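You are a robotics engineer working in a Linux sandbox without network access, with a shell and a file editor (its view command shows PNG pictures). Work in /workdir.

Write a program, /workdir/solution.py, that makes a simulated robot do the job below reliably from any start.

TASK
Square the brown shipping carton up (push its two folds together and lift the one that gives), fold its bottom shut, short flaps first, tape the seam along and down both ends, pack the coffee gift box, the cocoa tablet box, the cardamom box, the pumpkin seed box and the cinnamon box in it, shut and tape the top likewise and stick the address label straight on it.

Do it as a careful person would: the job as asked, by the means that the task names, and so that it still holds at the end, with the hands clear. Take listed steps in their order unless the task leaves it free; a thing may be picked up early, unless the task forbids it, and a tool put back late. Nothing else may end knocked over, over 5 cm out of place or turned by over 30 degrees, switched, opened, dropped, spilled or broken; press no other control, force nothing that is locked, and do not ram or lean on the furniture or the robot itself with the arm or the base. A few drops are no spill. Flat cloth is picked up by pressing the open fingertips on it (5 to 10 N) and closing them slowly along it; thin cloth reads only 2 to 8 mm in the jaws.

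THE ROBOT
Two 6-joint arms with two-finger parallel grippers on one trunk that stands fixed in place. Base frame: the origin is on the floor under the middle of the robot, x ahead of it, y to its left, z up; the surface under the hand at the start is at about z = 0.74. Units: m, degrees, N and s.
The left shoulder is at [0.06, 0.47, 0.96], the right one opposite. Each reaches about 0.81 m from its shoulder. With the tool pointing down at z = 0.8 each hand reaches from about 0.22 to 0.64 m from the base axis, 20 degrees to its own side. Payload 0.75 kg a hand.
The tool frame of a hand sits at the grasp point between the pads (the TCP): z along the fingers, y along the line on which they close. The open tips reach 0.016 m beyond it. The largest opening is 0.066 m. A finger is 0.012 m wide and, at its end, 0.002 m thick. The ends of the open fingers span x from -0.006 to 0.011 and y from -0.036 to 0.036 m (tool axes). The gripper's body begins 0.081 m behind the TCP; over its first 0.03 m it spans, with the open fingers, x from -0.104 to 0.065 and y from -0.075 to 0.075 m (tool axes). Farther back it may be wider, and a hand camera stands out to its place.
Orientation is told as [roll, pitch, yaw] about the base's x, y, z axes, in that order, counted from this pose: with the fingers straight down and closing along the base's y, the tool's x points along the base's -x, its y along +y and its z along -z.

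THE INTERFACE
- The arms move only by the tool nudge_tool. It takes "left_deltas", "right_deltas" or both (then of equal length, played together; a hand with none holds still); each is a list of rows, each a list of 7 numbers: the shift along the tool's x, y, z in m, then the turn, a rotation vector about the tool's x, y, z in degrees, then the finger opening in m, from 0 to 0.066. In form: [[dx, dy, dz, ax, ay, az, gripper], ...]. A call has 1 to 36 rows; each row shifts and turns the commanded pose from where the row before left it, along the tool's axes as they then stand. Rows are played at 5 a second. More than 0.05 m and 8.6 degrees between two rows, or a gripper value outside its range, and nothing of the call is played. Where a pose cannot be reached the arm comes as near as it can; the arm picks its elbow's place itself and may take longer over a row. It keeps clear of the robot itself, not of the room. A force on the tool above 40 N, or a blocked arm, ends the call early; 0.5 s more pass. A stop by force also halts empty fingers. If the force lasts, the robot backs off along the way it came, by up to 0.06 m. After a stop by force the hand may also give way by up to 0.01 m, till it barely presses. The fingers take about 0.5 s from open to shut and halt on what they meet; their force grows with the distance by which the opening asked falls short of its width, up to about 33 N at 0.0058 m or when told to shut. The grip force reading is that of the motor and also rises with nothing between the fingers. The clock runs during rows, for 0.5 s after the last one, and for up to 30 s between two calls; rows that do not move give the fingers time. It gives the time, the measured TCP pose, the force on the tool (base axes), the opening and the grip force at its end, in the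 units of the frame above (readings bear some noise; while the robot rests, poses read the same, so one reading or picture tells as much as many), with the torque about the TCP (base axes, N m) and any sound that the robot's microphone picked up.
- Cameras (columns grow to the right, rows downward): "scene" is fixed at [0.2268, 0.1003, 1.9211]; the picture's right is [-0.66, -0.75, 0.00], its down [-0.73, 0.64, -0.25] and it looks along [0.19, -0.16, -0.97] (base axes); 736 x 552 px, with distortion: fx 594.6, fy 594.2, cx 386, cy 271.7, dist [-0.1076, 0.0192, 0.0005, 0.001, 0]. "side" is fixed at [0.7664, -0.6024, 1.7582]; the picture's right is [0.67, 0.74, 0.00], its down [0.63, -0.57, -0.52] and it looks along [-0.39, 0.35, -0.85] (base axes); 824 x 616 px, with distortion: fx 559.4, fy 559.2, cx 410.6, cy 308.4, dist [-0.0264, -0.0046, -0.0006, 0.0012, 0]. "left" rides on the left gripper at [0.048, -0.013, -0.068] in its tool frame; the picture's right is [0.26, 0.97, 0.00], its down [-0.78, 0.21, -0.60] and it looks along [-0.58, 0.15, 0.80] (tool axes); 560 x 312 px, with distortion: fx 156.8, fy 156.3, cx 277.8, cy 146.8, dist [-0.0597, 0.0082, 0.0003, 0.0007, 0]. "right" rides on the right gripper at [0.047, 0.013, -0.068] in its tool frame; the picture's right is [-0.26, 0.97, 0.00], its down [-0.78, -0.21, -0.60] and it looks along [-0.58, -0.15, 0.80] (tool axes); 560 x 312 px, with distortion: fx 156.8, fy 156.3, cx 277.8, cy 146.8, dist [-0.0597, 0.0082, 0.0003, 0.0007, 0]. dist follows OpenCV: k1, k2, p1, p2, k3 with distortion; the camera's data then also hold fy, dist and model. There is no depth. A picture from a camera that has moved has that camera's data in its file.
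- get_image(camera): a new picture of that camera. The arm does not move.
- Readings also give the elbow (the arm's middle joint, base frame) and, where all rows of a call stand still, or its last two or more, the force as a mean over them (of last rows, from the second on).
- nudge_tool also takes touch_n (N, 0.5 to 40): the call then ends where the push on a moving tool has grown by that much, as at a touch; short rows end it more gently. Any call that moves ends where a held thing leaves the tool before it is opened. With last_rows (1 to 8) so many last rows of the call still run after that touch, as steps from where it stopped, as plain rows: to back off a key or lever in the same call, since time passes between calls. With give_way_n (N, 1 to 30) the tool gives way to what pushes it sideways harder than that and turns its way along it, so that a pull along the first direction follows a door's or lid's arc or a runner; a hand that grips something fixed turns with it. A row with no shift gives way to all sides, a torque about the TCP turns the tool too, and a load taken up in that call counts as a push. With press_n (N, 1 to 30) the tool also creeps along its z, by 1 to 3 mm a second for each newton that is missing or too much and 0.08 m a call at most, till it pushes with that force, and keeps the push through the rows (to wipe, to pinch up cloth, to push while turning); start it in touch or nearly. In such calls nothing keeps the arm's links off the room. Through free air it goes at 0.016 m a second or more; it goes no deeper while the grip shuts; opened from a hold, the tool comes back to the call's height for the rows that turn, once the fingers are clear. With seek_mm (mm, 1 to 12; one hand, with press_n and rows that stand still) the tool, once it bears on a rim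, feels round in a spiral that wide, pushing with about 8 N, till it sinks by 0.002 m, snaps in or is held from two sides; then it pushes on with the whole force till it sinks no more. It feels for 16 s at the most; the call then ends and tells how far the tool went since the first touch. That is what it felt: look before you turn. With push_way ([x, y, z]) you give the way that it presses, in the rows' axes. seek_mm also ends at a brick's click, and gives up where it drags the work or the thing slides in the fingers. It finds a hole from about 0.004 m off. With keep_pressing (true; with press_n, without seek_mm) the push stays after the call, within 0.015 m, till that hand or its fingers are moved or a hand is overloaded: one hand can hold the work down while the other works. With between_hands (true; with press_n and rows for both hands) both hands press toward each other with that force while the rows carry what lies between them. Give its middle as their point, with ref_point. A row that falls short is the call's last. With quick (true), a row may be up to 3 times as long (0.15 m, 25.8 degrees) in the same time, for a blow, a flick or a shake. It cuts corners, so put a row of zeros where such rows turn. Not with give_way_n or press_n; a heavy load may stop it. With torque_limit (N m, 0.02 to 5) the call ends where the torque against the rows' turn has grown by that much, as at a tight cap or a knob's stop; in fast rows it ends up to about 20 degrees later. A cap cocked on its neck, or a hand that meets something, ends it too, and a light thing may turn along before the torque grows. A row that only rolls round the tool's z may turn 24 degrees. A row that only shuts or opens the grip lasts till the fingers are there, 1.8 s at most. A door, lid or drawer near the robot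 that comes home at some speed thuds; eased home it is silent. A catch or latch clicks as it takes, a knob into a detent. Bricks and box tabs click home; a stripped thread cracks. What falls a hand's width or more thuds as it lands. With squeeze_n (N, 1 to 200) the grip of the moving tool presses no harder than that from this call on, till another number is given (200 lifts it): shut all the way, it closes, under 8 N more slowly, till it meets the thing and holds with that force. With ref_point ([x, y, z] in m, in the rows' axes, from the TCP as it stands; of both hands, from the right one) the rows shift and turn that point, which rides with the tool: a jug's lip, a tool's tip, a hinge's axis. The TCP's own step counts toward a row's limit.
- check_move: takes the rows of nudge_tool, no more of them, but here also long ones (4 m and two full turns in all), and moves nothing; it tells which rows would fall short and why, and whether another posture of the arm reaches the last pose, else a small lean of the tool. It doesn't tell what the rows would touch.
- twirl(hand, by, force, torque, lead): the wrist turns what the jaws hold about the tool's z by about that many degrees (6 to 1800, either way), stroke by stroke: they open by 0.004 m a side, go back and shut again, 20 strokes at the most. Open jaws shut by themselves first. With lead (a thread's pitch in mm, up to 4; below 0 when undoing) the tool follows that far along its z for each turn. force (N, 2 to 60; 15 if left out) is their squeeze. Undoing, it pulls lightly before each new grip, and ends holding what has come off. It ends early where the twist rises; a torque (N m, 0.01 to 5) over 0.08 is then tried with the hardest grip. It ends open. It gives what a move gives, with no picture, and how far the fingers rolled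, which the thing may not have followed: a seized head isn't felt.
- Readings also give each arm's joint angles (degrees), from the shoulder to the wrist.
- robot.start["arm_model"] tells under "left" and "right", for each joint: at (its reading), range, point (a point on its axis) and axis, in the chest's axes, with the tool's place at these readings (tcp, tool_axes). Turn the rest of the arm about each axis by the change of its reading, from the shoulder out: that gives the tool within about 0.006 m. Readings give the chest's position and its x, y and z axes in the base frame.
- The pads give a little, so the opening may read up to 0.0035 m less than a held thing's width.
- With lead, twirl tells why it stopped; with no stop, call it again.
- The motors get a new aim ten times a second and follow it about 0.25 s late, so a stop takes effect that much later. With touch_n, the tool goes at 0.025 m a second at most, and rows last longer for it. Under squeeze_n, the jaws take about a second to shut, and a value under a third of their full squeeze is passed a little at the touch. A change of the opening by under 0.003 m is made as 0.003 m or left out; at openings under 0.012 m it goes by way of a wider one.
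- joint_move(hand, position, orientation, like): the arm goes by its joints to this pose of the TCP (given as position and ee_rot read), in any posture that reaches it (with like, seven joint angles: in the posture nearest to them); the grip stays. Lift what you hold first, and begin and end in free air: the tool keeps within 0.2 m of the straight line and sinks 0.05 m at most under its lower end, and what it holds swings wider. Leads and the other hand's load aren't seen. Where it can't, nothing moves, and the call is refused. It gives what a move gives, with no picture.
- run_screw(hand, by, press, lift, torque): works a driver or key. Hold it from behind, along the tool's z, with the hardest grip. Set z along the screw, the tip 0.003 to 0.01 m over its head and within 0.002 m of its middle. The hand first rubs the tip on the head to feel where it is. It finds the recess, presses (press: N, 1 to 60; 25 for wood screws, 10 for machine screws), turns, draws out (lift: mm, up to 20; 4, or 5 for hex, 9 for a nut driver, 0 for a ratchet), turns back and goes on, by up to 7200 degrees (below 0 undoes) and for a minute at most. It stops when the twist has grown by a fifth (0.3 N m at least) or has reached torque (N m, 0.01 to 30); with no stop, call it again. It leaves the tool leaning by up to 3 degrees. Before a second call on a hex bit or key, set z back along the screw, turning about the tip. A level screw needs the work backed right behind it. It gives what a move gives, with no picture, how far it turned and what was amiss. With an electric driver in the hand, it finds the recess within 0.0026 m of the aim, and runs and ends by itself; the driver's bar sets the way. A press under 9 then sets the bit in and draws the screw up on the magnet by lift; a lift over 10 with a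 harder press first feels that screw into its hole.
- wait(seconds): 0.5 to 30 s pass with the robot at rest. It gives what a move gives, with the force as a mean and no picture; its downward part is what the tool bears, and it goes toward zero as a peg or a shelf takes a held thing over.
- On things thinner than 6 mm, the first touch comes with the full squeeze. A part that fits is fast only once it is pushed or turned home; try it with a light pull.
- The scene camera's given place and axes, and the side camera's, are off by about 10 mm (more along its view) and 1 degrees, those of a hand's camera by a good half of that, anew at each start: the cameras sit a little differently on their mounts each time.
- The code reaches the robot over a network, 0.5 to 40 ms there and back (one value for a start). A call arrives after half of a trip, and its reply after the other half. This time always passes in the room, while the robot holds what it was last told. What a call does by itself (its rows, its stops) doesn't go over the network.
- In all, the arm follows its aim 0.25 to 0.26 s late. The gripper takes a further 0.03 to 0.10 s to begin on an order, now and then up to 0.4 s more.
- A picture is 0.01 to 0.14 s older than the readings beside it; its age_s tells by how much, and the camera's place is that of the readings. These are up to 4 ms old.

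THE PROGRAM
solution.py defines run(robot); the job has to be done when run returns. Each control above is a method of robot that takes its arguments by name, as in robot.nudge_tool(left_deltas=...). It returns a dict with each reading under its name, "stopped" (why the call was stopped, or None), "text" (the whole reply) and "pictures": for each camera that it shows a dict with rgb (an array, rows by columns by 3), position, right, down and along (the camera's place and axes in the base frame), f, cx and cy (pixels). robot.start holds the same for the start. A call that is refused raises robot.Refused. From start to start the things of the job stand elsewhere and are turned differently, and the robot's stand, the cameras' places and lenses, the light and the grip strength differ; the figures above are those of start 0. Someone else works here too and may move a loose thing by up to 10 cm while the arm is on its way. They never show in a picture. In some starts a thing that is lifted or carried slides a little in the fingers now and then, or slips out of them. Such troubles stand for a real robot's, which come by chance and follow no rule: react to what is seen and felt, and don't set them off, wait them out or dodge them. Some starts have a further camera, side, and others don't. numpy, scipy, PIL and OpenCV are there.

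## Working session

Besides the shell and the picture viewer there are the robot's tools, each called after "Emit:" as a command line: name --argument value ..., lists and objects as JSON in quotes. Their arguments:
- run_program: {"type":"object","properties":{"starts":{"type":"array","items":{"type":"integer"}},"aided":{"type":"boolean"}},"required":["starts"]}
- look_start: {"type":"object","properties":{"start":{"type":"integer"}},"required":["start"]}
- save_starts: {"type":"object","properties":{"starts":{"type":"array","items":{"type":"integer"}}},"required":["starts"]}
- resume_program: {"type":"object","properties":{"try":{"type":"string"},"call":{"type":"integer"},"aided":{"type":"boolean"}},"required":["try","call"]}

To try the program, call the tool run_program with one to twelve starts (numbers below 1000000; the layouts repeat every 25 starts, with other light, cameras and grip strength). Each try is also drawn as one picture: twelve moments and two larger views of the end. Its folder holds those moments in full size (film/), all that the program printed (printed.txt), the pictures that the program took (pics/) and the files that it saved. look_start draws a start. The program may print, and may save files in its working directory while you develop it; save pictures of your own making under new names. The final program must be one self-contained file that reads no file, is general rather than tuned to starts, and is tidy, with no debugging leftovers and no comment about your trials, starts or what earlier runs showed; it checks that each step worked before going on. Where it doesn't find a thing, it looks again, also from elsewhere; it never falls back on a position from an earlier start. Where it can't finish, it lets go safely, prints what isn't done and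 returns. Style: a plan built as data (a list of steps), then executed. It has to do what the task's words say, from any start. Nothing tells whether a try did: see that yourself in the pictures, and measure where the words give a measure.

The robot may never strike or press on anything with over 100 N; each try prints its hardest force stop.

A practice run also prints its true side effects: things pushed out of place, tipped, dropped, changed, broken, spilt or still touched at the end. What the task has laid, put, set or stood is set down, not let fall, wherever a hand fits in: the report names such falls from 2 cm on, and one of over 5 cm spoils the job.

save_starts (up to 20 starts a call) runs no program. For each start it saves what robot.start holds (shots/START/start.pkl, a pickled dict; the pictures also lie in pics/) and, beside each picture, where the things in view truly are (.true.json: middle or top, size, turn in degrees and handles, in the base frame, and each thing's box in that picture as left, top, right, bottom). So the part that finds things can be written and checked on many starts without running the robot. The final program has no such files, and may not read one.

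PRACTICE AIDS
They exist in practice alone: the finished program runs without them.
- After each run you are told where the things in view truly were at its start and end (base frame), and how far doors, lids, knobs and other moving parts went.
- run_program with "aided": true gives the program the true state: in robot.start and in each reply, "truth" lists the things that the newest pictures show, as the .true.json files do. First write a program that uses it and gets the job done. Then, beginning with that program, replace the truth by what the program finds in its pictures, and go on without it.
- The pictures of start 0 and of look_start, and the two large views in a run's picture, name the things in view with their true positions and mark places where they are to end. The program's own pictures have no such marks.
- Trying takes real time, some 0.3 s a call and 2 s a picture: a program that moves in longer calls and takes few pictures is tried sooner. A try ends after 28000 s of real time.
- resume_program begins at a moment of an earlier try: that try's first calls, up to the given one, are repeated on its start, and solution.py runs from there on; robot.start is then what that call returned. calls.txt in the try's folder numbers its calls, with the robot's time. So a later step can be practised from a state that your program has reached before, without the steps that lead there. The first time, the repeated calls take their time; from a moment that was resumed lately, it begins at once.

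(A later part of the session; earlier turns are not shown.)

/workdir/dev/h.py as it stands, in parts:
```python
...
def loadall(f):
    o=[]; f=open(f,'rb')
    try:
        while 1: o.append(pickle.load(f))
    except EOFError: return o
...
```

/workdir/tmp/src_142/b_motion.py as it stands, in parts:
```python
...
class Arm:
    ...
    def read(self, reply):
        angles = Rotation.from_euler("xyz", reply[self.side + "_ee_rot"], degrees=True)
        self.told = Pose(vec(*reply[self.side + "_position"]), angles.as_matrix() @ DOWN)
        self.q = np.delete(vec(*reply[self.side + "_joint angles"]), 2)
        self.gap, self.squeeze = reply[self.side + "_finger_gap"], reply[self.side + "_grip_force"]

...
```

Emit:
run_program --starts '[80011,1,5,5006]' --aided true

```text
start 80011: the program ran to its end; ended at 461 s after 199 calls; force stops 0; side effects: none; picture: runs/144_start80011/film.png
truly, at the start (base frame, m): brown shipping carton middle [0.347, 0.177, 0.742], turned -88.0 degrees; coffee gift box middle [0.41, 0.563, 0.76], turned 61.0 degrees; brown shipping carton inside top [0.303, 0.176, 0.828], turned -88.0 degrees; cocoa tablet box middle [0.394, 0.373, 0.758], turned -125.0 degrees; cardamom box middle [0.296, 0.504, 0.755], turned -51.0 degrees; pumpkin seed box middle [0.347, -0.315, 0.756], turned 26.0 degrees; cinnamon box middle [0.487, -0.362, 0.754], turned -65.0 degrees; address label middle [0.62, 0.387, 0.815], turned -88.0 degrees; brown shipping carton back bottom flap middle [0.26, 0.004, 0.752], turned to 0.0 degrees (shut 90.0, open 0.0); brown shipping carton back wall middle [0.354, 0.008, 0.752], turned to 178.0 degrees (shut 90.0, open 0.0); brown shipping carton front bottom flap middle [0.254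, 0.174, 0.742], turned to 0.0 degrees (shut 90.0, open 0.0); brown shipping carton back top flap middle [0.448, 0.011, 0.752], turned to 0.0 degrees (shut 90.0, open 0.0); brown shipping carton left bottom flap middle [0.256, 0.209, 0.749], turned to 0.0 degrees (shut 90.0, open 0.0); brown shipping carton left wall middle [0.346, 0.212, 0.749], turned to 2.0 degrees (shut 90.0, open 0.0); brown shipping carton front top flap middle [0.441, 0.181, 0.742], turned to 0.0 degrees (shut 90.0, open 0.0); brown shipping carton left top flap middle [0.436, 0.216, 0.749], turned to 0.0 degrees (shut 90.0, open 0.0)
truly, at the end (base frame, m): brown shipping carton middle [0.378, -0.071, 0.876], turned -23.0 degrees; coffee gift box middle [0.41, 0.563, 0.76], turned 61.0 degrees; brown shipping carton inside top [0.411, 0.009, 0.921], turned -23.0 degrees; cocoa tablet box middle [0.394, 0.373, 0.758], turned -125.0 degrees; cardamom box middle [0.296, 0.504, 0.755], turned -51.0 degrees; pumpkin seed box middle [0.347, -0.315, 0.756], turned 26.0 degrees; cinnamon box middle [0.469, -0.371, 0.754], turned -55.0 degrees; address label middle [0.62, 0.387, 0.815], turned -88.0 degrees
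truly, parts that move: brown shipping carton back bottom flap turns from 90 (shut) to 0 (open) degrees: 0 at the start, -4.3 to 90.4 on the way, 90.3 at the end; brown shipping carton back wall turns from 90 (shut) to 0 (open) degrees: 178 at the start, 45 to 178 on the way, 88 at the end; brown shipping carton front bottom flap turns from 90 (shut) to 0 (open) degrees: 0 at the start, -0.9 to 90.3 on the way, 90.3 at the end; brown shipping carton back top flap turns from 90 (shut) to 0 (open) degrees: 0 at the start, -0.3 to 0.9 on the way, 0.9 at the end; brown shipping carton left bottom flap turns from 90 (shut) to 0 (open) degrees: 0 at the start, -1.2 to 172 on the way, 91.9 at the end; brown shipping carton left wall turns from 90 (shut) to 0 (open) degrees: 2 at the start, 2 to 135 on the way, 92 at the end; brown shipping carton front top flap turns from 90 (shut) to 0 (open) degrees: 0 at the start, 0 to 4.3 on the way, 1.1 at the end; brown shipping carton left top flap turns from 90 (shut) to 0 (open) degrees: 0 at the start, -1.3 to 0 on the way, -1.1 at the end

start 1: the program ran to its end; ended at 435 s after 192 calls; force stops 0; side effects: none; picture: runs/144_start1/film.png
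truly, at the start (base frame, m): brown shipping carton middle [0.441, 0.017, 0.742], turned -90.0 degrees; coffee gift box middle [0.525, 0.216, 0.76], turned -79.0 degrees; brown shipping carton inside top [0.396, 0.017, 0.828], turned -90.0 degrees; cocoa tablet box middle [0.59, 0.426, 0.758], turned 82.0 degrees; cardamom box middle [0.403, 0.319, 0.755], turned 40.0 degrees; pumpkin seed box middle [0.46, -0.545, 0.756], turned 85.0 degrees; cinnamon box middle [0.633, -0.53, 0.754], turned -90.0 degrees; address label middle [0.705, 0.259, 0.815], turned -93.0 degrees; brown shipping carton back bottom flap middle [0.346, -0.153, 0.752], turned to 0.0 degrees (shut 90.0, open 0.0); brown shipping carton left wall middle [0.441, 0.052, 0.749], turned to 2.0 degrees (shut 90.0, open 0.0); brown shipping carton right bottom flap middle [0.35, -0.188, 0.745], turned to -0.0 degrees (shut 90.0, open 0.0); brown shipping carton left bottom flap middle [0.351, 0.052, 0.749], turned to 0.0 degrees (shut 90.0, open 0.0); brown shipping carton back wall middle [0.44, -0.153, 0.752], turned to 178.0 degrees (shut 90.0, open 0.0); brown shipping carton left top flap middle [0.531, 0.051, 0.749], turned to 0.0 degrees (shut 90.0, open 0.0); brown shipping carton right wall middle [0.44, -0.189, 0.745], turned to 2.0 degrees (shut 90.0, open 0.0); brown shipping carton front bottom flap middle [0.347, 0.017, 0.742], turned to 0.0 degrees (shut 90.0, open 0.0)
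truly, at the end (base frame, m): brown shipping carton middle [0.403, -0.115, 0.876], turned -22.0 degrees; coffee gift box middle [0.525, 0.216, 0.76], turned -79.0 degrees; brown shipping carton inside top [0.436, -0.035, 0.921], turned -22.0 degrees; cocoa tablet box middle [0.59, 0.426, 0.758], turned 82.0 degrees; cardamom box middle [0.403, 0.319, 0.755], turned 40.0 degrees; pumpkin seed box middle [0.46, -0.545, 0.756], turned 85.0 degrees; cinnamon box middle [0.633, -0.53, 0.754], turned -90.0 degrees; address label middle [0.705, 0.259, 0.815], turned -93.0 degrees
truly, parts that move: brown shipping carton back bottom flap turns from 90 (shut) to 0 (open) degrees: 0 at the start, -4.3 to 90.3 on the way, 90.3 at the end; brown shipping carton left wall turns from 90 (shut) to 0 (open) degrees: 2 at the start, 2 to 135 on the way, 92 at the end; brown shipping carton right bottom flap turns from 90 (shut) to 0 (open) degrees: -0 at the start, -0.5 to 170.4 on the way, 90.5 at the end; brown shipping carton left bottom flap turns from 90 (shut) to 0 (open) degrees: 0 at the start, -1.1 to 169.5 on the way, 91.9 at the end; brown shipping carton back wall turns from 90 (shut) to 0 (open) degrees: 178 at the start, 45 to 178 on the way, 88 at the end; brown shipping carton left top flap turns from 90 (shut) to 0 (open) degrees: 0 at the start, -1.3 to 0 on the way, -1.1 at the end; brown shipping carton right wall turns from 90 (shut) to 0 (open) degrees: 2 at the start, 2 to 135 on the way, 92 at the end; brown shipping carton front bottom flap turns from 90 (shut) to 0 (open) degrees: 0 at the start, -1.2 to 90.3 on the way, 90.2 at the end

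start 5: the program ran to its end; ended at 433 s after 188 calls; force stops 0; side effects: none; picture: runs/144_start5/film.png
truly, at the start (base frame, m): brown shipping carton middle [0.498, 0.154, 0.742], turned -87.0 degrees; coffee gift box middle [0.571, 0.541, 0.76], turned -14.0 degrees; brown shipping carton inside top [0.454, 0.152, 0.828], turned -87.0 degrees; cocoa tablet box middle [0.489, 0.349, 0.758], turned 142.0 degrees; cardamom box middle [0.39, 0.556, 0.755], turned 162.0 degrees; pumpkin seed box middle [0.459, -0.443, 0.756], turned 77.0 degrees; cinnamon box middle [0.622, -0.407, 0.754], turned 111.0 degrees; address label middle [0.63, 0.41, 0.815], turned -90.0 degrees; brown shipping carton back bottom flap middle [0.412, -0.02, 0.752], turned to 0.0 degrees (shut 90.0, open 0.0); brown shipping carton back wall middle [0.506, -0.016, 0.752], turned to 178.0 degrees (shut 90.0, open 0.0); brown shipping carton front bottom flap middle [0.404, 0.15, 0.742], turned to 0.0 degrees (shut 90.0, open 0.0); brown shipping carton left bottom flap middle [0.407, 0.185, 0.749], turned to 0.0 degrees (shut 90.0, open 0.0); brown shipping carton back top flap middle [0.599, -0.012, 0.752], turned to 0.0 degrees (shut 90.0, open 0.0); red tape gun middle [0.529, -0.228, 0.769], turned 5.0 degrees; brown shipping carton left wall middle [0.497, 0.189, 0.749], turned to 2.0 degrees (shut 90.0, open 0.0); brown shipping carton left top flap middle [0.587, 0.193, 0.749], turned to 0.0 degrees (shut 90.0, open 0.0)
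truly, at the end (base frame, m): brown shipping carton middle [0.402, -0.118, 0.876], turned -19.0 degrees; coffee gift box middle [0.571, 0.541, 0.76], turned -14.0 degrees; brown shipping carton inside top [0.429, -0.036, 0.921], turned -19.0 degrees; cocoa tablet box middle [0.489, 0.349, 0.758], turned 142.0 degrees; cardamom box middle [0.39, 0.556, 0.755], turned 162.0 degrees; pumpkin seed box middle [0.459, -0.443, 0.756], turned 77.0 degrees; cinnamon box middle [0.622, -0.407, 0.754], turned 111.0 degrees; address label middle [0.63, 0.41, 0.815], turned -90.0 degrees
truly, parts that move: brown shipping carton back bottom flap turns from 90 (shut) to 0 (open) degrees: 0 at the start, -4.4 to 90.4 on the way, 90.3 at the end; brown shipping carton back wall turns from 90 (shut) to 0 (open) degrees: 178 at the start, 45 to 178 on the way, 88 at the end; brown shipping carton front bottom flap turns from 90 (shut) to 0 (open) degrees: 0 at the start, -1.8 to 90.3 on the way, 90.3 at the end; brown shipping carton left bottom flap turns from 90 (shut) to 0 (open) degrees: 0 at the start, -0.6 to 172 on the way, 92.7 at the end; brown shipping carton back top flap turns from 90 (shut) to 0 (open) degrees: 0 at the start, 0 to 2 on the way, 2 at the end; brown shipping carton left wall turns from 90 (shut) to 0 (open) degrees: 2 at the start, 2 to 135 on the way, 92 at the end; brown shipping carton left top flap turns from 90 (shut) to 0 (open) degrees: 0 at the start, -1.2 to 0 on the way, -1 at the end; brown shipping carton front top flap turns from 90 (shut) to 0 (open) degrees: 0 at the start, 0 to 4.6 on the way, 0.6 at the end

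start 5006: the program ran to its end; ended at 414 s after 180 calls; force stops 0; side effects: none; picture: runs/144_start5006/film.png
truly, at the start (base frame, m): brown shipping carton middle [0.399, 0.03, 0.742], turned -85.0 degrees; coffee gift box middle [0.574, 0.467, 0.76], turned 129.0 degrees; brown shipping carton inside top [0.354, 0.026, 0.828], turned -85.0 degrees; cocoa tablet box middle [0.499, 0.29, 0.758], turned -141.0 degrees; cardamom box middle [0.347, 0.216, 0.755], turned 150.0 degrees; pumpkin seed box middle [0.345, -0.498, 0.756], turned -31.0 degrees; cinnamon box middle [0.619, -0.498, 0.754], turned -128.0 degrees; address label middle [0.639, 0.298, 0.815], turned -62.0 degrees; brown shipping carton back bottom flap middle [0.321, -0.148, 0.752], turned to 0.0 degrees (shut 90.0, open 0.0); brown shipping carton back wall middle [0.414, -0.139, 0.752], turned to 178.0 degrees (shut 90.0, open 0.0); brown shipping carton front bottom flap middle [0.305, 0.022, 0.742], turned to 0.0 degrees (shut 90.0, open 0.0); brown shipping carton left top flap middle [0.485, 0.074, 0.749], turned to 0.0 degrees (shut 90.0, open 0.0); brown shipping carton back top flap middle [0.508, -0.13, 0.752], turned to 0.0 degrees (shut 90.0, open 0.0); brown shipping carton left bottom flap middle [0.306, 0.057, 0.749], turned to 0.0 degrees (shut 90.0, open 0.0); brown shipping carton left wall middle [0.395, 0.065, 0.749], turned to 2.0 degrees (shut 90.0, open 0.0); label feeder middle [0.662, 0.31, 0.777], turned -62.0 degrees
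truly, at the end (base frame, m): brown shipping carton middle [0.404, -0.12, 0.876], turned -22.0 degrees; coffee gift box middle [0.574, 0.467, 0.76], turned 129.0 degrees; brown shipping carton inside top [0.437, -0.04, 0.921], turned -22.0 degrees; cocoa tablet box middle [0.499, 0.29, 0.758], turned -141.0 degrees; cardamom box middle [0.348, 0.221, 0.755], turned 151.0 degrees; pumpkin seed box middle [0.345, -0.498, 0.756], turned -31.0 degrees; cinnamon box middle [0.619, -0.498, 0.754], turned -128.0 degrees; address label middle [0.639, 0.298, 0.815], turned -62.0 degrees
truly, parts that move: brown shipping carton back bottom flap turns from 90 (shut) to 0 (open) degrees: 0 at the start, -4.3 to 90.4 on the way, 90.3 at the end; brown shipping carton back wall turns from 90 (shut) to 0 (open) degrees: 178 at the start, 45 to 178 on the way, 88 at the end; brown shipping carton front bottom flap turns from 90 (shut) to 0 (open) degrees: 0 at the start, -0.9 to 90.3 on the way, 90.3 at the end; brown shipping carton left top flap turns from 90 (shut) to 0 (open) degrees: 0 at the start, -1.3 to 0 on the way, -1.1 at the end; brown shipping carton back top flap turns from 90 (shut) to 0 (open) degrees: 0 at the start, 0 to 1.8 on the way, 1.6 at the end; brown shipping carton left bottom flap turns from 90 (shut) to 0 (open) degrees: 0 at the start, -1.5 to 172 on the way, 91.7 at the end; brown shipping carton left wall turns from 90 (shut) to 0 (open) degrees: 2 at the start, 2 to 135 on the way, 92 at the end; brown shipping carton front top flap turns from 90 (shut) to 0 (open) degrees: 0 at the start, 0 to 3.3 on the way, 0.4 at the end
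```

```bash
cd /workdir && cp tmp/solution_139.py solution.py; for f in runs/144_*/log.txt; do echo $f; grep -E '^(rolled|high|measured|over|laid|TROUBLE|STOP|   orange)' $f | cut -c1-150; done; sed -n '/tape_far_end/,/MARK.*put_gun/p' runs/144_start80011/log.txt | grep want | cut -c1-130
```

```text
runs/144_start1/log.txt
rolled 129 roller in hand [177  25   0] turn [ 0.3  1.7 -0.1] gap 0.0218 lag [0 0 1] [ -31   35  108   72  105 -171]
high 133 roller in hand [177  34   1] turn [ 0.5  2.9 -0. ] gap 0.0218 lag [-7  2  6] [20 -1 65  1 25  0]
measured [176  30   0] ['0.61', '0.64'] 140 roller in hand [178  30   0] turn [0.5 2.6 0.5] gap 0.0218 lag [-1  0  0] [ 20  33  60 -86 -48  80]
measured [185  25   9] ['0.81', '0.48'] 147 roller in hand [187  29  10] turn [-0.2 -0.9 -0.1] gap 0.0218 lag [ 2  2 -9] [ 25  22  81 -72 -44  62]
over 182 roller in hand [192  28   8] turn [-0.2 -1.1  1.1] gap 0.0218 lag [0 0 0] [ -31   25  108   75  107 -160]
laid 184 roller in hand [199  28  -3] turn [ 0.1  0.4 -0.1] gap 0.0218 lag [ 0  0 -2] [   6   35   98    2   49 -168]
   orange [0.75 0.74 0.71 0.7  0.66 0.66]
   orange [0.57 0.61 0.64 0.66 0.63 0.67]
   orange [0.98 0.94 0.92 0.92]
   orange [0.74 0.78 0.76 0.73 0.75 0.76]
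   orange [0.55 0.54 0.52 0.53 0.56 0.62]
   orange [0.25 0.21 0.27 0.28]
runs/144_start5/log.txt
rolled 129 roller in hand [179  28  -5] turn [ 0.2  1.2 -0.3] gap 0.0218 lag [ 1 -1  2] [  -8   34  111   83   94 -171]
high 134 roller in hand [178  29  -4] turn [ 0.2  1.  -0.5] gap 0.0218 lag [-4  1  1] [20  0 65  1 26 -1]
measured [183  29   1] ['0.40', '0.61'] 141 roller in hand [183  29   2] turn [-0.2 -1.2 -0.1] gap 0.0218 lag [0 1 0] [ 21  34  58 -88 -52  82]
measured [197  23  21] ['0.47', '0.53'] 148 roller in hand [191  28  20] turn [-1.3 -7.  -0.5] gap 0.0218 lag [  3   3 -13] [ 26  24  75 -83 -47  74]
over 178 roller in hand [199  29   8] turn [-0.7 -3.7  0.2] gap 0.0218 lag [-1 -1 -1] [  -8   24  110   83   96 -160]
laid 180 roller in hand [203  29  -6] turn [-0.  -0.1 -0.4] gap 0.0218 lag [-3 -1 -4] [  28   39   90    1   51 -155]
   orange [0.66 0.64 0.59 0.57 0.52 0.5 ]
   orange [0.58 0.61 0.63 0.64 0.62 0.66]
   orange [0.93 0.87 0.86 0.87]
   orange [0.68 0.7  0.71 0.7  0.71 0.74]
   orange [0.53 0.48 0.45 0.44 0.46 0.51]
   orange [0.15 0.15 0.17 0.17]
runs/144_start5006/log.txt
rolled 125 roller in hand [175  30  -5] turn [0.4 2.6 0.6] gap 0.0218 lag [2 0 1] [ -17   32  114   77   97 -172]
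high 128 roller in hand [175  32  -5] turn [ 0.7  3.7 -0.2] gap 0.0218 lag [-2  3 -1] [20  0 65  0 26  1]
measured [177  30  -5] ['0.61', '0.69'] 136 roller in hand [178  29  -5] turn [0.6 3.1 0. ] gap 0.0218 lag [ 1 -1  0] [ 21  31  64 -88 -48  78]
measured [187  25   5] ['0.36', '0.63'] 143 roller in hand [186  29   7] turn [-0.2 -0.9 -0.1] gap 0.0218 lag [ 3  1 -9] [ 27  22  82 -74 -45  61]
over 170 roller in hand [188  34   9] turn [-0.4 -2.6  1.9] gap 0.0218 lag [1 0 0] [ -17   21  114   78   99 -160]
laid 172 roller in hand [191  31  -3] turn [-0.  -0.1  0.2] gap 0.0218 lag [-2  2 -3] [  20   36   96   -2   48 -158]
   orange [0.75 0.75 0.75 0.75 0.72 0.73]
   orange [0.59 0.63 0.64 0.64 0.62 0.66]
   orange [0.97 0.91 0.88 0.9 ]
   orange [0.77 0.77 0.73 0.73 0.73 0.74]
   orange [0.53 0.48 0.5  0.48 0.53 0.61]
   orange [0.28 0.25 0.24 0.29]
runs/144_start80011/log.txt
rolled 138 roller in hand [178  24 -26] turn [ 1.6  8.6 -0.9] gap 0.0218 lag [ 2 -2  1] [   0   33  114   89   90 -173]
high 143 roller in hand [177  27 -18] turn [ 1.5  8.4 -0.3] gap 0.0218 lag [-6 -2  6] [20 -1 65 -1 25  1]
measured [178  27 -15] ['0.65', '0.65'] 151 roller in hand [181  27 -16] turn [1.  5.9 0.3] gap 0.0218 lag [-1  0  1] [ 27  30  66 -84 -42  77]
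measured [195  21   2] ['0.51', '0.62'] 158 roller in hand [190  24   0] turn [ 0.   0.2 -0.6] gap 0.0218 lag [  5   1 -16] [ 33  23  83 -62 -41  54]
over 189 roller in hand [199  26  11] turn [-0.7 -3.9  0.1] gap 0.0218 lag [1 0 0] [   0   22  113   89   89 -160]
laid 191 roller in hand [198  30  -6] turn [ 0.2  0.9 -0.3] gap 0.0218 lag [-2  1 -3] [  38   34  101    0   46 -144]
   orange [0.74 0.74 0.73 0.74 0.7  0.73]
   orange [0.57 0.59 0.62 0.61 0.59 0.6 ]
   orange [1.03 0.97 0.96 0.96]
   orange [0.75 0.74 0.74 0.72 0.74 0.75]
   orange [0.55 0.5  0.48 0.49 0.51 0.56]
   orange [0.26 0.24 0.23 0.22]
 153 want [-139   20] 84 true [-138   10   13] al 83 ax [ 3 -4] lag [-14  -3 -15] slid [-3  0] 0.6 fl 90 90 rips 1
 154 want [-139   38] 83 true [-138   10   28] al 81 ax [ 3 -4] lag [-14  -3 -17] slid [-3  0] 0.6 fl 90 90 rips 1
 155 want [-139   56] 82 true [-139   13   47] al 80 ax [ 3 -4] lag [-13  -2 -17] slid [-3  0] 0.6 fl 90 90 rips 1
 156 want [-116   90] 83 true [-118   18   81] al 84 ax [ 0 -5] lag [ -4   3 -16] slid [-3  0] 0.6 fl 90 90 rips 0
 159 want [-116   70] 80 true [-108   -4   71] al 83 ax [ 2 -2] lag [-2 -1  7] slid [-5 -1] 0.8 fl 90 90 rips 1
 160 want [-90  70] 76 true [-81  -5  71] al 80 ax [ 2 -1] lag [-3 -2  6] slid [-5 -1] 0.8 fl 90 90 rips 2
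 164 want [-60  70] 69.0 true [-43  -3  71] al 75 ax [ 2 -1] lag [-3 -2  5] slid [-4  0] 0.7 fl 90 90 rips 1
 165 want [-29  70] 62.0 true [-12  -3  70] al 67 ax [ 2 -2] lag [-3 -2  7] slid [-4  0] 0.7 fl 90 90 rips 2
 166 want [ 2 70] 55.0 true [15 -4 71] al 60 ax [ 2 -1] lag [-4 -2  8] slid [-4  0] 0.7 fl 90 90 rips 1
 167 want [33 70] 48.0 true [48 -5 70] al 53 ax [ 2 -1] lag [-3 -2  9] slid [-4  0] 0.7 fl 90 90 rips 2
 168 want [64 70] 41.0 true [74 -6 70] al 44 ax [ 3 -1] lag [-4 -2  8] slid [-4  0] 0.7 fl 90 90 rips 1
 169 want [95 70] 34.0 true [102  -7  70] al 37 ax [ 2 -1] lag [-4 -1  7] slid [-4  0] 0.7 fl 90 90 rips 2
 171 want [145  60] 30 true [164   0  47] al 37 ax [1 0] lag [-2 -1 -3] slid [-2 -1] 0.6 fl 90 90 rips 0
 172 want [139  38] 30 true [141  -2  34] al 34 ax [1 0] lag [ 1 -1  0] slid [-2 -1] 0.6 fl 90 90 rips 0
 173 want [139  38] 30 true [140  -2  32] al 34 ax [1 0] lag [ 8 -3 -2] slid [-2  0] 0.5 fl 90 90 rips 1
 174 want [139  22] 30 true [140  -2  19] al 34 ax [ 1 -1] lag [ 7 -3  1] slid [-2  0] 0.5 fl 90 90 rips 1
 175 want [139   6] 30 true [140  -1   2] al 34 ax [ 1 -1] lag [ 6 -3  2] slid [-2  0] 0.5 fl 90 90 rips 0
 176 want [139   6] 30 true [140  -3   3] al 34 ax [1 0] lag [ 9 -3  0] slid [-2  0] 0.5 fl 90 90 rips 0
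 177 want [139   6] 30 true [139  -2   2] al 33 ax [1 0] lag [ 9 -3  0] slid [-2  0] 0.5 fl 90 90 rips 0
 178 want [139  18] 38 true [139  -2   4] al 41 ax [1 1] lag [  4   0 -15] slid [-2  0] 0.5 fl 90 90 rips 0
 179 want [139  15] 46 true [139  -2   5] al 49 ax [1 1] lag [  3   0 -12] slid [-2  0] 0.5 fl 90 90 rips 0
 180 want [139  12] 52 true [142   0   2] al 55 ax [1 0] lag [  5   0 -11] slid [-2  0] 0.5 fl 90 90 rips 0
```

```bash
cd /workdir && python - <<'E'
exec(open('/workdir/dev/h.py').read())
for run in ('143_start80011','144_start80011'):
    last=None
    M=[(m[0],m[1]) for m in loadall('runs/%s/marks.pkl'%run)]
    for n,k,r in loadall('runs/%s/replies.pkl'%run):
        if r and 'truth' in r:
            for t in r['truth']:
                if 'cinn' in t['name']:
                    c=(tuple(np.round(t['centre'],3)),t['yaw'])
                    if c!=last: print(run,n,k,c,[m for m in M if m[0]<n][-1:], 'prev seen',globals().get('pn'), r.get('right_position')); last=c
                    pn=n
E
```

```text
143_start80011 0 start ((np.float64(0.487), np.float64(-0.362), np.float64(0.754)), -65.0) [] prev seen None [0.2869, 0.0346, 0.9513]
143_start80011 138 nudge_tool ((np.float64(0.469), np.float64(-0.375), np.float64(0.754)), -58.0) [(129, 'take_gun')] prev seen 137 [0.4352, -0.275, 0.9259]
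143_start80011 139 nudge_tool ((np.float64(0.463), np.float64(-0.377), np.float64(0.754)), -54.0) [(129, 'take_gun')] prev seen 138 [0.4362, -0.2752, 0.985]
144_start80011 0 start ((np.float64(0.487), np.float64(-0.362), np.float64(0.754)), -65.0) [] prev seen 181 [0.2869, 0.0346, 0.9513]
144_start80011 138 nudge_tool ((np.float64(0.477), np.float64(-0.368), np.float64(0.754)), -60.0) [(129, 'take_gun')] prev seen 137 [0.4367, -0.2728, 0.9252]
144_start80011 139 nudge_tool ((np.float64(0.469), np.float64(-0.371), np.float64(0.754)), -55.0) [(129, 'take_gun')] prev seen 138 [0.4368, -0.2732, 0.9851]
```

```bash
cd /workdir && python tools/build.py && cp solution.py tmp/solution_145.py && rm -rf tmp/src_145 && cp -r src tmp/src_145 && diff tmp/solution_139.py solution.py
```

```text
undefined set()
unused set()
unread attributes set()
2141 lines; longest 142
1019,1020c1019,1022
<     def room_for(self, site, left=None, right=None, margin=0.015):
<         """The nearest site to that one where the carton, and hands in those poses, are in reach and clear of the loose things."""
---
>     def room_for(self, site, left=None, right=None, margin=0.015, shunned=0 * X):
>         """The nearest site to that one where the carton, and hands in those poses, are in reach and clear of the loose things.
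> 
>         It lies hardly any farther in the shunned direction."""
1025a1028
>         strain = strain + np.maximum(shifts @ shunned - 0.008, 0)
1372c1375
< def move_carton(job, site):
---
> def move_carton(job, site, shunned=0 * X):
1374c1377
<     rig, start, end, flaps = job.rig, job.site, job.room_for(site), job.carton.flaps
---
>     rig, start, end, flaps = job.rig, job.site, job.room_for(site, shunned=shunned), job.carton.flaps
1384a1388,1393
> def bring_to_work_site(job):
>     """Move the carton to where it is taped; farther from its shoulder the right arm could not lift the gun."""
>     far_end = WORK_SITE.at(-LENGTH / 2, 0, 0)
>     move_carton(job, WORK_SITE._replace(level=job.site.level), unit(flat(far_end - job.rig.right.shoulder)))
> 
> 
1468a1478,1480
> HANGING_ASIDE = with_roller_at(vec(0.48, -0.4, 1), 165, 75)  # on the way between the table and the hanging postures
> 
> 
1492,1493c1504
<     rig.move(right=with_roller_at(vec(0.48, -0.4, 1), 165, 75), step=0.02, turn=5)
<     rig.move(right=HANGING_HIGH, step=0.02, turn=5, by_joints=True)
---
>     rig.move(right=[HANGING_ASIDE, HANGING_HIGH], step=0.02, turn=5)
1509c1520
<         self.slip = vec(-0.005, 0, 0, 0, 3, 0)  # how the gun is shifted and turned in the fingers
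---
>         self.slip = vec(-0.005, 0, 0, 0, 0, 0)  # how the gun is shifted and turned in the fingers
1574c1585
<         stroke.high = stroke.arm.lag[2]
---
>         stroke.high = max(stroke.arm.lag[2], -0.02)
1631c1642
<     rig.move(right=[with_roller_at(vec(0.48, -0.4, 1), 165, 75), shifted(rising[-1], 0.07 * Z)], step=0.02, turn=5)
---
>     rig.move(right=[HANGING_ASIDE, shifted(rising[-1], 0.07 * Z)], step=0.02, turn=5)
2096c2107
<         ("shut and tape the bottom", [retrieve_gun, partial(move_carton, site=WORK_SITE), fold_long_flaps, *TAPING]),
---
>         ("shut and tape the bottom", [retrieve_gun, bring_to_work_site, fold_long_flaps, *TAPING]),
2101,2102c2112,2113
<         ("shut and tape the top", [retrieve_gun, partial(move_carton, site=WORK_SITE._replace(level=ON_BOTTOM)),
<                                    partial(fold_top_short_flaps, along=0.06), partial(fold_long_flaps, along=0.06), *TAPING]),
---
>         ("shut and tape the top", [retrieve_gun, bring_to_work_site, partial(fold_top_short_flaps, along=0.06),
>                                    partial(fold_long_flaps, along=0.06), *TAPING]),
```

Emit:
run_program --starts '[90011,90005,90006,90007,90009,90010,90012,90014,90015,90017,90018,90019]'

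```text
start 90011: the program ran to its end; ended at 1144 s after 494 calls; force stops 0; side effects: none; picture: runs/145_start90011/film.png
truly, at the start (base frame, m): brown shipping carton middle [0.347, 0.177, 0.742], turned -88.0 degrees; coffee gift box middle [0.41, 0.563, 0.76], turned 61.0 degrees; brown shipping carton inside top [0.303, 0.176, 0.828], turned -88.0 degrees; cocoa tablet box middle [0.394, 0.373, 0.758], turned -125.0 degrees; cardamom box middle [0.296, 0.504, 0.755], turned -51.0 degrees; pumpkin seed box middle [0.347, -0.315, 0.756], turned 26.0 degrees; cinnamon box middle [0.487, -0.362, 0.754], turned -65.0 degrees; address label middle [0.62, 0.387, 0.815], turned -88.0 degrees; brown shipping carton back bottom flap middle [0.26, 0.004, 0.752], turned to 0.0 degrees (shut 90.0, open 0.0); brown shipping carton back wall middle [0.354, 0.008, 0.752], turned to 178.0 degrees (shut 90.0, open 0.0); brown shipping carton back top flap middle [0.448, 0.011, 0.752], turned to 0.0 degrees (shut 90.0, open 0.0); brown shipping carton front bottom flap middle [0.254, 0.174, 0.742], turned to 0.0 degrees (shut 90.0, open 0.0); brown shipping carton left bottom flap middle [0.256, 0.209, 0.749], turned to 0.0 degrees (shut 90.0, open 0.0); brown shipping carton left wall middle [0.346, 0.212, 0.749], turned to 2.0 degrees (shut 90.0, open 0.0); brown shipping carton front top flap middle [0.441, 0.181, 0.742], turned to 0.0 degrees (shut 90.0, open 0.0); brown shipping carton left top flap middle [0.436, 0.216, 0.749], turned to 0.0 degrees (shut 90.0, open 0.0)
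truly, at the end (base frame, m): brown shipping carton middle [0.336, -0.068, 0.792], turned 156.0 degrees; coffee gift box middle [0.406, -0.056, 0.767], turned -113.0 degrees; brown shipping carton inside top [0.372, 0.012, 0.748], turned 156.0 degrees; cocoa tablet box middle [0.306, -0.007, 0.765], turned -113.0 degrees; cardamom box middle [0.356, 0.07, 0.762], turned -115.0 degrees; pumpkin seed box middle [0.445, 0.032, 0.763], turned -116.0 degrees; cinnamon box middle [0.442, 0.019, 0.793], turned 67.0 degrees; address label middle [0.392, 0.046, 0.845], turned -114.0 degrees
truly, parts that move: brown shipping carton back bottom flap turns from 90 (shut) to 0 (open) degrees: 0 at the start, -7 to 90.3 on the way, 90 at the end; brown shipping carton back wall turns from 90 (shut) to 0 (open) degrees: 178 at the start, 45 to 178 on the way, 88 at the end; brown shipping carton back top flap turns from 90 (shut) to 0 (open) degrees: 0 at the start, -1.7 to 90.3 on the way, 90.3 at the end; brown shipping carton front bottom flap turns from 90 (shut) to 0 (open) degrees: 0 at the start, -1.5 to 90.3 on the way, 90 at the end; brown shipping carton left bottom flap turns from 90 (shut) to 0 (open) degrees: 0 at the start, -1.2 to 172 on the way, 89.7 at the end; brown shipping carton left wall turns from 90 (shut) to 0 (open) degrees: 2 at the start, 2 to 135 on the way, 92 at the end; brown shipping carton front top flap turns from 90 (shut) to 0 (open) degrees: 0 at the start, -5 to 90.3 on the way, 90.1 at the end; brown shipping carton left top flap turns from 90 (shut) to 0 (open) degrees: 0 at the start, -1.4 to 110.6 on the way, 90 at the end
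The carton is packed, taped and labelled.

start 90005: the program ran to its end; ended at 1117 s after 462 calls; force stops 0; side effects: none; picture: runs/145_start90005/film.png
truly, at the start (base frame, m): brown shipping carton middle [0.498, 0.154, 0.742], turned -87.0 degrees; coffee gift box middle [0.571, 0.541, 0.76], turned -14.0 degrees; brown shipping carton inside top [0.454, 0.152, 0.828], turned -87.0 degrees; cocoa tablet box middle [0.489, 0.349, 0.758], turned 142.0 degrees; cardamom box middle [0.39, 0.556, 0.755], turned 162.0 degrees; pumpkin seed box middle [0.459, -0.443, 0.756], turned 77.0 degrees; cinnamon box middle [0.622, -0.407, 0.754], turned 111.0 degrees; address label middle [0.63, 0.41, 0.815], turned -90.0 degrees; brown shipping carton back bottom flap middle [0.412, -0.02, 0.752], turned to 0.0 degrees (shut 90.0, open 0.0); brown shipping carton right bottom flap middle [0.417, -0.055, 0.745], turned to -0.0 degrees (shut 90.0, open 0.0); brown shipping carton back wall middle [0.506, -0.016, 0.752], turned to 178.0 degrees (shut 90.0, open 0.0); brown shipping carton right wall middle [0.507, -0.051, 0.745], turned to 2.0 degrees (shut 90.0, open 0.0); brown shipping carton front bottom flap middle [0.404, 0.15, 0.742], turned to 0.0 degrees (shut 90.0, open 0.0); brown shipping carton left bottom flap middle [0.407, 0.185, 0.749], turned to 0.0 degrees (shut 90.0, open 0.0); label feeder middle [0.656, 0.41, 0.777], turned -90.0 degrees; brown shipping carton left wall middle [0.497, 0.189, 0.749], turned to 2.0 degrees (shut 90.0, open 0.0)
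truly, at the end (base frame, m): brown shipping carton middle [0.367, -0.11, 0.792], turned 153.0 degrees; coffee gift box middle [0.444, -0.105, 0.767], turned 68.0 degrees; brown shipping carton inside top [0.406, -0.033, 0.748], turned 153.0 degrees; cocoa tablet box middle [0.338, -0.05, 0.765], turned 66.0 degrees; pumpkin seed box middle [0.478, -0.018, 0.763], turned -119.0 degrees; cinnamon box middle [0.47, -0.033, 0.793], turned 67.0 degrees; address label middle [0.427, 0.002, 0.845], turned -117.0 degrees
truly, parts that move: brown shipping carton back bottom flap turns from 90 (shut) to 0 (open) degrees: 0 at the start, -4.5 to 90.3 on the way, 90 at the end; brown shipping carton right bottom flap turns from 90 (shut) to 0 (open) degrees: -0 at the start, -2.9 to 172 on the way, 89.8 at the end; brown shipping carton back wall turns from 90 (shut) to 0 (open) degrees: 178 at the start, 45 to 178 on the way, 88.1 at the end; brown shipping carton right wall turns from 90 (shut) to 0 (open) degrees: 2 at the start, 2 to 135 on the way, 91.9 at the end; brown shipping carton front bottom flap turns from 90 (shut) to 0 (open) degrees: 0 at the start, -2 to 90.3 on the way, 90 at the end; brown shipping carton left bottom flap turns from 90 (shut) to 0 (open) degrees: 0 at the start, -1.6 to 172 on the way, 89.8 at the end; brown shipping carton left wall turns from 90 (shut) to 0 (open) degrees: 2 at the start, 2 to 135 on the way, 91.9 at the end; brown shipping carton left top flap turns from 90 (shut) to 0 (open) degrees: 0 at the start, -1.2 to 111 on the way, 90 at the end
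The carton is packed, taped and labelled.

start 90006: the program ran to its end; ended at 1073 s after 455 calls; force stops 0; side effects: none; picture: runs/145_start90006/film.png
truly, at the start (base frame, m): coffee gift box middle [0.574, 0.467, 0.76], turned 129.0 degrees; brown shipping carton inside top [0.354, 0.026, 0.828], turned -85.0 degrees; cocoa tablet box middle [0.499, 0.29, 0.758], turned -141.0 degrees; cardamom box middle [0.347, 0.216, 0.755], turned 150.0 degrees; pumpkin seed box middle [0.345, -0.498, 0.756], turned -31.0 degrees; cinnamon box middle [0.619, -0.498, 0.754], turned -128.0 degrees; address label middle [0.639, 0.298, 0.815], turned -62.0 degrees; brown shipping carton back bottom flap middle [0.321, -0.148, 0.752], turned to 0.0 degrees (shut 90.0, open 0.0); brown shipping carton back wall middle [0.414, -0.139, 0.752], turned to 178.0 degrees (shut 90.0, open 0.0); brown shipping carton left wall middle [0.395, 0.065, 0.749], turned to 2.0 degrees (shut 90.0, open 0.0); brown shipping carton right bottom flap middle [0.328, -0.182, 0.745], turned to -0.0 degrees (shut 90.0, open 0.0); brown shipping carton left bottom flap middle [0.306, 0.057, 0.749], turned to 0.0 degrees (shut 90.0, open 0.0); brown shipping carton right wall middle [0.418, -0.174, 0.745], turned to 2.0 degrees (shut 90.0, open 0.0); brown shipping carton front bottom flap middle [0.305, 0.022, 0.742], turned to 0.0 degrees (shut 90.0, open 0.0); brown shipping carton left top flap middle [0.485, 0.074, 0.749], turned to 0.0 degrees (shut 90.0, open 0.0); brown shipping carton back top flap middle [0.508, -0.13, 0.752], turned to 0.0 degrees (shut 90.0, open 0.0)
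truly, at the end (base frame, m): brown shipping carton middle [0.384, -0.128, 0.792], turned 158.0 degrees; coffee gift box middle [0.45, -0.114, 0.767], turned 69.0 degrees; brown shipping carton inside top [0.417, -0.048, 0.748], turned 158.0 degrees; cocoa tablet box middle [0.351, -0.072, 0.765], turned 69.0 degrees; cardamom box middle [0.392, 0.013, 0.762], turned 66.0 degrees; pumpkin seed box middle [0.487, -0.025, 0.763], turned 69.0 degrees; cinnamon box middle [0.484, -0.033, 0.793], turned -113.0 degrees; address label middle [0.436, -0.013, 0.845], turned -113.0 degrees
truly, parts that move: brown shipping carton back bottom flap turns from 90 (shut) to 0 (open) degrees: 0 at the start, -5.5 to 90.3 on the way, 90 at the end; brown shipping carton back wall turns from 90 (shut) to 0 (open) degrees: 178 at the start, 45 to 178 on the way, 88 at the end; brown shipping carton left wall turns from 90 (shut) to 0 (open) degrees: 2 at the start, 2 to 135 on the way, 92 at the end; brown shipping carton right bottom flap turns from 90 (shut) to 0 (open) degrees: -0 at the start, -0.1 to 172 on the way, 89.7 at the end; brown shipping carton left bottom flap turns from 90 (shut) to 0 (open) degrees: 0 at the start, -0.9 to 172 on the way, 89.7 at the end; brown shipping carton right wall turns from 90 (shut) to 0 (open) degrees: 2 at the start, 2 to 135 on the way, 92 at the end; brown shipping carton front bottom flap turns from 90 (shut) to 0 (open) degrees: 0 at the start, -1.4 to 90.3 on the way, 90 at the end; brown shipping carton left top flap turns from 90 (shut) to 0 (open) degrees: 0 at the start, -1.3 to 105.5 on the way, 90 at the end
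The carton is packed, taped and labelled.

start 90007: the program ran to its end; ended at 1141 s after 492 calls; force stops 0; side effects: none; picture: runs/145_start90007/film.png
truly, at the start (base frame, m): brown shipping carton middle [0.52, -0.035, 0.742], turned -90.0 degrees; coffee gift box middle [0.415, 0.403, 0.76], turned 98.0 degrees; brown shipping carton inside top [0.475, -0.035, 0.828], turned -90.0 degrees; cocoa tablet box middle [0.387, 0.152, 0.758], turned -13.0 degrees; cardamom box middle [0.532, 0.147, 0.755], turned -8.0 degrees; pumpkin seed box middle [0.389, -0.602, 0.756], turned -172.0 degrees; cinnamon box middle [0.543, -0.609, 0.754], turned -14.0 degrees; address label middle [0.63, 0.21, 0.815], turned -90.0 degrees; brown shipping carton back bottom flap middle [0.426, -0.205, 0.752], turned to 0.0 degrees (shut 90.0, open 0.0); brown shipping carton back wall middle [0.52, -0.205, 0.752], turned to 178.0 degrees (shut 90.0, open 0.0); brown shipping carton back top flap middle [0.614, -0.205, 0.752], turned to 0.0 degrees (shut 90.0, open 0.0); red tape gun middle [0.529, -0.428, 0.769], turned 5.0 degrees; brown shipping carton front bottom flap middle [0.426, -0.035, 0.742], turned to 0.0 degrees (shut 90.0, open 0.0); brown shipping carton left bottom flap middle [0.43, 0.0, 0.749], turned to 0.0 degrees (shut 90.0, open 0.0); brown shipping carton left wall middle [0.52, 0.0, 0.749], turned to 2.0 degrees (shut 90.0, open 0.0); brown shipping carton front top flap middle [0.614, -0.035, 0.742], turned to 0.0 degrees (shut 90.0, open 0.0)
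truly, at the end (base frame, m): brown shipping carton middle [0.392, -0.15, 0.792], turned 155.0 degrees; coffee gift box middle [0.46, -0.143, 0.767], turned -109.0 degrees; brown shipping carton inside top [0.428, -0.071, 0.748], turned 155.0 degrees; cocoa tablet box middle [0.359, -0.092, 0.765], turned -111.0 degrees; cardamom box middle [0.405, -0.018, 0.762], turned 66.0 degrees; pumpkin seed box middle [0.494, -0.057, 0.763], turned 66.0 degrees; cinnamon box middle [0.492, -0.065, 0.793], turned 66.0 degrees; address label middle [0.449, -0.04, 0.845], turned -113.0 degrees
truly, parts that move: brown shipping carton back bottom flap turns from 90 (shut) to 0 (open) degrees: 0 at the start, -5.4 to 90.3 on the way, 90 at the end; brown shipping carton back wall turns from 90 (shut) to 0 (open) degrees: 178 at the start, 45 to 178 on the way, 88 at the end; brown shipping carton back top flap turns from 90 (shut) to 0 (open) degrees: 0 at the start, -4 to 90.3 on the way, 90.3 at the end; brown shipping carton front bottom flap turns from 90 (shut) to 0 (open) degrees: 0 at the start, -1.9 to 90.3 on the way, 90 at the end; brown shipping carton left bottom flap turns from 90 (shut) to 0 (open) degrees: 0 at the start, -1.9 to 170.3 on the way, 89.7 at the end; brown shipping carton left wall turns from 90 (shut) to 0 (open) degrees: 2 at the start, 2 to 135 on the way, 92 at the end; brown shipping carton front top flap turns from 90 (shut) to 0 (open) degrees: 0 at the start, -6 to 90.3 on the way, 90.1 at the end; brown shipping carton left top flap turns from 90 (shut) to 0 (open) degrees: 0 at the start, -1.4 to 107.5 on the way, 90 at the end
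The carton is packed, taped and labelled.

start 90009: the program ran to its end; ended at 1405 s after 605 calls; force stops 2, the hardest at 52 N; side effects: none; picture: runs/145_start90009/film.png
truly, at the start (base frame, m): brown shipping carton middle [0.496, 0.037, 0.742], turned -86.0 degrees; coffee gift box middle [0.457, 0.217, 0.76], turned -97.0 degrees; brown shipping carton inside top [0.451, 0.034, 0.828], turned -86.0 degrees; cocoa tablet box middle [0.35, 0.36, 0.758], turned -121.0 degrees; cardamom box middle [0.465, 0.361, 0.755], turned -113.0 degrees; pumpkin seed box middle [0.416, -0.477, 0.756], turned 152.0 degrees; cinnamon box middle [0.621, -0.513, 0.754], turned -39.0 degrees; address label middle [0.582, 0.353, 0.815], turned -72.0 degrees; brown shipping carton back bottom flap middle [0.413, -0.138, 0.752], turned to 0.0 degrees (shut 90.0, open 0.0); brown shipping carton right bottom flap middle [0.419, -0.173, 0.745], turned to -0.0 degrees (shut 90.0, open 0.0); brown shipping carton front bottom flap middle [0.402, 0.031, 0.742], turned to 0.0 degrees (shut 90.0, open 0.0); brown shipping carton left bottom flap middle [0.404, 0.066, 0.749], turned to 0.0 degrees (shut 90.0, open 0.0); brown shipping carton back wall middle [0.507, -0.132, 0.752], turned to 178.0 degrees (shut 90.0, open 0.0); label feeder middle [0.606, 0.361, 0.777], turned -72.0 degrees; brown shipping carton left wall middle [0.494, 0.072, 0.749], turned to 2.0 degrees (shut 90.0, open 0.0); brown shipping carton right wall middle [0.509, -0.168, 0.745], turned to 2.0 degrees (shut 90.0, open 0.0)
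truly, at the end (base frame, m): brown shipping carton middle [0.383, -0.154, 0.792], turned 166.0 degrees; coffee gift box middle [0.451, -0.131, 0.767], turned -102.0 degrees; brown shipping carton inside top [0.404, -0.07, 0.748], turned 166.0 degrees; cocoa tablet box middle [0.341, -0.107, 0.765], turned -103.0 degrees; cardamom box middle [0.37, -0.02, 0.762], turned -105.0 degrees; pumpkin seed box middle [0.464, -0.041, 0.763], turned -108.0 degrees; cinnamon box middle [0.467, -0.055, 0.793], turned -100.0 degrees; address label middle [0.419, -0.03, 0.845], turned -104.0 degrees
truly, parts that move: brown shipping carton back bottom flap turns from 90 (shut) to 0 (open) degrees: 0 at the start, -5.1 to 90.3 on the way, 90 at the end; brown shipping carton right bottom flap turns from 90 (shut) to 0 (open) degrees: -0 at the start, -0.9 to 172 on the way, 89.7 at the end; brown shipping carton front bottom flap turns from 90 (shut) to 0 (open) degrees: 0 at the start, -1.4 to 90.4 on the way, 90 at the end; brown shipping carton left bottom flap turns from 90 (shut) to 0 (open) degrees: 0 at the start, -0.8 to 172 on the way, 89.8 at the end; brown shipping carton back wall turns from 90 (shut) to 0 (open) degrees: 178 at the start, 45 to 178 on the way, 87.9 at the end; brown shipping carton left wall turns from 90 (shut) to 0 (open) degrees: 2 at the start, 2 to 135 on the way, 92.1 at the end; brown shipping carton right wall turns from 90 (shut) to 0 (open) degrees: 2 at the start, 2 to 135 on the way, 92.1 at the end; brown shipping carton left top flap turns from 90 (shut) to 0 (open) degrees: 0 at the start, -1.4 to 103.9 on the way, 90 at the end
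Trouble: the pumpkin seed box is not between the fingers
Trouble: the tape gun has slipped from the fingers
The carton is packed, taped and labelled.

start 90010: the program ran to its end; ended at 1250 s after 537 calls; force stops 4, the hardest at 48 N; side effects: none; picture: runs/145_start90010/film.png
truly, at the start (base frame, m): coffee gift box middle [0.365, 0.181, 0.76], turned -94.0 degrees; brown shipping carton inside top [0.425, 0.015, 0.828], turned -90.0 degrees; cocoa tablet box middle [0.34, 0.333, 0.758], turned -121.0 degrees; cardamom box middle [0.456, 0.371, 0.755], turned -172.0 degrees; pumpkin seed box middle [0.327, -0.562, 0.756], turned -43.0 degrees; cinnamon box middle [0.535, -0.588, 0.754], turned 99.0 degrees; address label middle [0.58, 0.26, 0.815], turned -90.0 degrees; brown shipping carton left bottom flap middle [0.38, 0.05, 0.749], turned to 0.0 degrees (shut 90.0, open 0.0); brown shipping carton back bottom flap middle [0.376, -0.155, 0.752], turned to 0.0 degrees (shut 90.0, open 0.0); brown shipping carton left wall middle [0.47, 0.05, 0.749], turned to 2.0 degrees (shut 90.0, open 0.0); brown shipping carton right bottom flap middle [0.38, -0.19, 0.745], turned to -0.0 degrees (shut 90.0, open 0.0); brown shipping carton front bottom flap middle [0.376, 0.015, 0.742], turned to 0.0 degrees (shut 90.0, open 0.0); brown shipping carton back wall middle [0.47, -0.155, 0.752], turned to 178.0 degrees (shut 90.0, open 0.0); label feeder middle [0.606, 0.26, 0.777], turned -90.0 degrees; brown shipping carton right wall middle [0.47, -0.19, 0.745], turned to 2.0 degrees (shut 90.0, open 0.0); brown shipping carton left top flap middle [0.56, 0.05, 0.749], turned to 0.0 degrees (shut 90.0, open 0.0)
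truly, at the end (base frame, m): brown shipping carton middle [0.375, -0.163, 0.792], turned 164.0 degrees; coffee gift box middle [0.441, -0.141, 0.767], turned 77.0 degrees; brown shipping carton inside top [0.398, -0.079, 0.748], turned 164.0 degrees; cocoa tablet box middle [0.332, -0.108, 0.765], turned -105.0 degrees; cardamom box middle [0.364, -0.023, 0.762], turned -106.0 degrees; pumpkin seed box middle [0.472, -0.055, 0.763], turned 78.0 degrees; cinnamon box middle [0.463, -0.063, 0.793], turned 80.0 degrees; address label middle [0.412, -0.041, 0.845], turned -106.0 degrees
truly, parts that move: brown shipping carton left bottom flap turns from 90 (shut) to 0 (open) degrees: 0 at the start, 0 to 170.6 on the way, 89.8 at the end; brown shipping carton back bottom flap turns from 90 (shut) to 0 (open) degrees: 0 at the start, -5.5 to 90.3 on the way, 90 at the end; brown shipping carton left wall turns from 90 (shut) to 0 (open) degrees: 2 at the start, 2 to 135 on the way, 92.1 at the end; brown shipping carton right bottom flap turns from 90 (shut) to 0 (open) degrees: -0 at the start, -0 to 170.7 on the way, 89.7 at the end; brown shipping carton front bottom flap turns from 90 (shut) to 0 (open) degrees: 0 at the start, -1.5 to 90.3 on the way, 90 at the end; brown shipping carton back wall turns from 90 (shut) to 0 (open) degrees: 178 at the start, 45 to 178 on the way, 87.9 at the end; brown shipping carton right wall turns from 90 (shut) to 0 (open) degrees: 2 at the start, 2 to 135 on the way, 92.1 at the end; brown shipping carton left top flap turns from 90 (shut) to 0 (open) degrees: 0 at the start, -1.3 to 106.2 on the way, 90 at the end
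Trouble: the tape gun has slipped from the fingers
The carton is packed, taped and labelled.

start 90012: the program ran to its end; ended at 1085 s after 467 calls; force stops 0; side effects: none; picture: runs/145_start90012/film.png
truly, at the start (base frame, m): coffee gift box middle [0.357, 0.344, 0.76], turned 16.0 degrees; brown shipping carton inside top [0.425, 0.165, 0.828], turned -90.0 degrees; cocoa tablet box middle [0.371, 0.611, 0.758], turned 53.0 degrees; cardamom box middle [0.412, 0.487, 0.755], turned -128.0 degrees; pumpkin seed box middle [0.323, -0.393, 0.756], turned -79.0 degrees; cinnamon box middle [0.589, -0.378, 0.754], turned -156.0 degrees; address label middle [0.58, 0.41, 0.815], turned -90.0 degrees; brown shipping carton back bottom flap middle [0.376, -0.005, 0.752], turned to 0.0 degrees (shut 90.0, open 0.0); brown shipping carton right bottom flap middle [0.38, -0.04, 0.745], turned to -0.0 degrees (shut 90.0, open 0.0); brown shipping carton back wall middle [0.47, -0.005, 0.752], turned to 178.0 degrees (shut 90.0, open 0.0); brown shipping carton right wall middle [0.47, -0.04, 0.745], turned to 2.0 degrees (shut 90.0, open 0.0); brown shipping carton front bottom flap middle [0.376, 0.165, 0.742], turned to 0.0 degrees (shut 90.0, open 0.0); brown shipping carton left bottom flap middle [0.38, 0.2, 0.749], turned to 0.0 degrees (shut 90.0, open 0.0); brown shipping carton back top flap middle [0.564, -0.005, 0.752], turned to 0.0 degrees (shut 90.0, open 0.0); brown shipping carton right top flap middle [0.56, -0.04, 0.745], turned to -0.0 degrees (shut 90.0, open 0.0); brown shipping carton left wall middle [0.47, 0.2, 0.749], turned to 2.0 degrees (shut 90.0, open 0.0)
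truly, at the end (base frame, m): brown shipping carton middle [0.382, -0.118, 0.792], turned 154.0 degrees; coffee gift box middle [0.452, -0.113, 0.767], turned -109.0 degrees; brown shipping carton inside top [0.419, -0.04, 0.748], turned 154.0 degrees; cocoa tablet box middle [0.349, -0.062, 0.765], turned 65.0 degrees; cardamom box middle [0.402, 0.014, 0.762], turned -116.0 degrees; pumpkin seed box middle [0.486, -0.026, 0.763], turned 64.0 degrees; cinnamon box middle [0.484, -0.029, 0.793], turned -115.0 degrees; address label middle [0.44, -0.008, 0.845], turned -115.0 degrees
truly, parts that move: brown shipping carton back bottom flap turns from 90 (shut) to 0 (open) degrees: 0 at the start, -6.2 to 90.3 on the way, 90 at the end; brown shipping carton right bottom flap turns from 90 (shut) to 0 (open) degrees: -0 at the start, -1.5 to 172 on the way, 89.8 at the end; brown shipping carton back wall turns from 90 (shut) to 0 (open) degrees: 178 at the start, 45 to 178 on the way, 88 at the end; brown shipping carton right wall turns from 90 (shut) to 0 (open) degrees: 2 at the start, 2 to 135 on the way, 92 at the end; brown shipping carton front bottom flap turns from 90 (shut) to 0 (open) degrees: 0 at the start, -1.4 to 90.3 on the way, 90 at the end; brown shipping carton left bottom flap turns from 90 (shut) to 0 (open) degrees: 0 at the start, -1.4 to 172 on the way, 89.7 at the end; brown shipping carton back top flap turns from 90 (shut) to 0 (open) degrees: 0 at the start, -1 to 90.3 on the way, 90.1 at the end; brown shipping carton right top flap turns from 90 (shut) to 0 (open) degrees: -0 at the start, -0 to 107.2 on the way, 89.8 at the end
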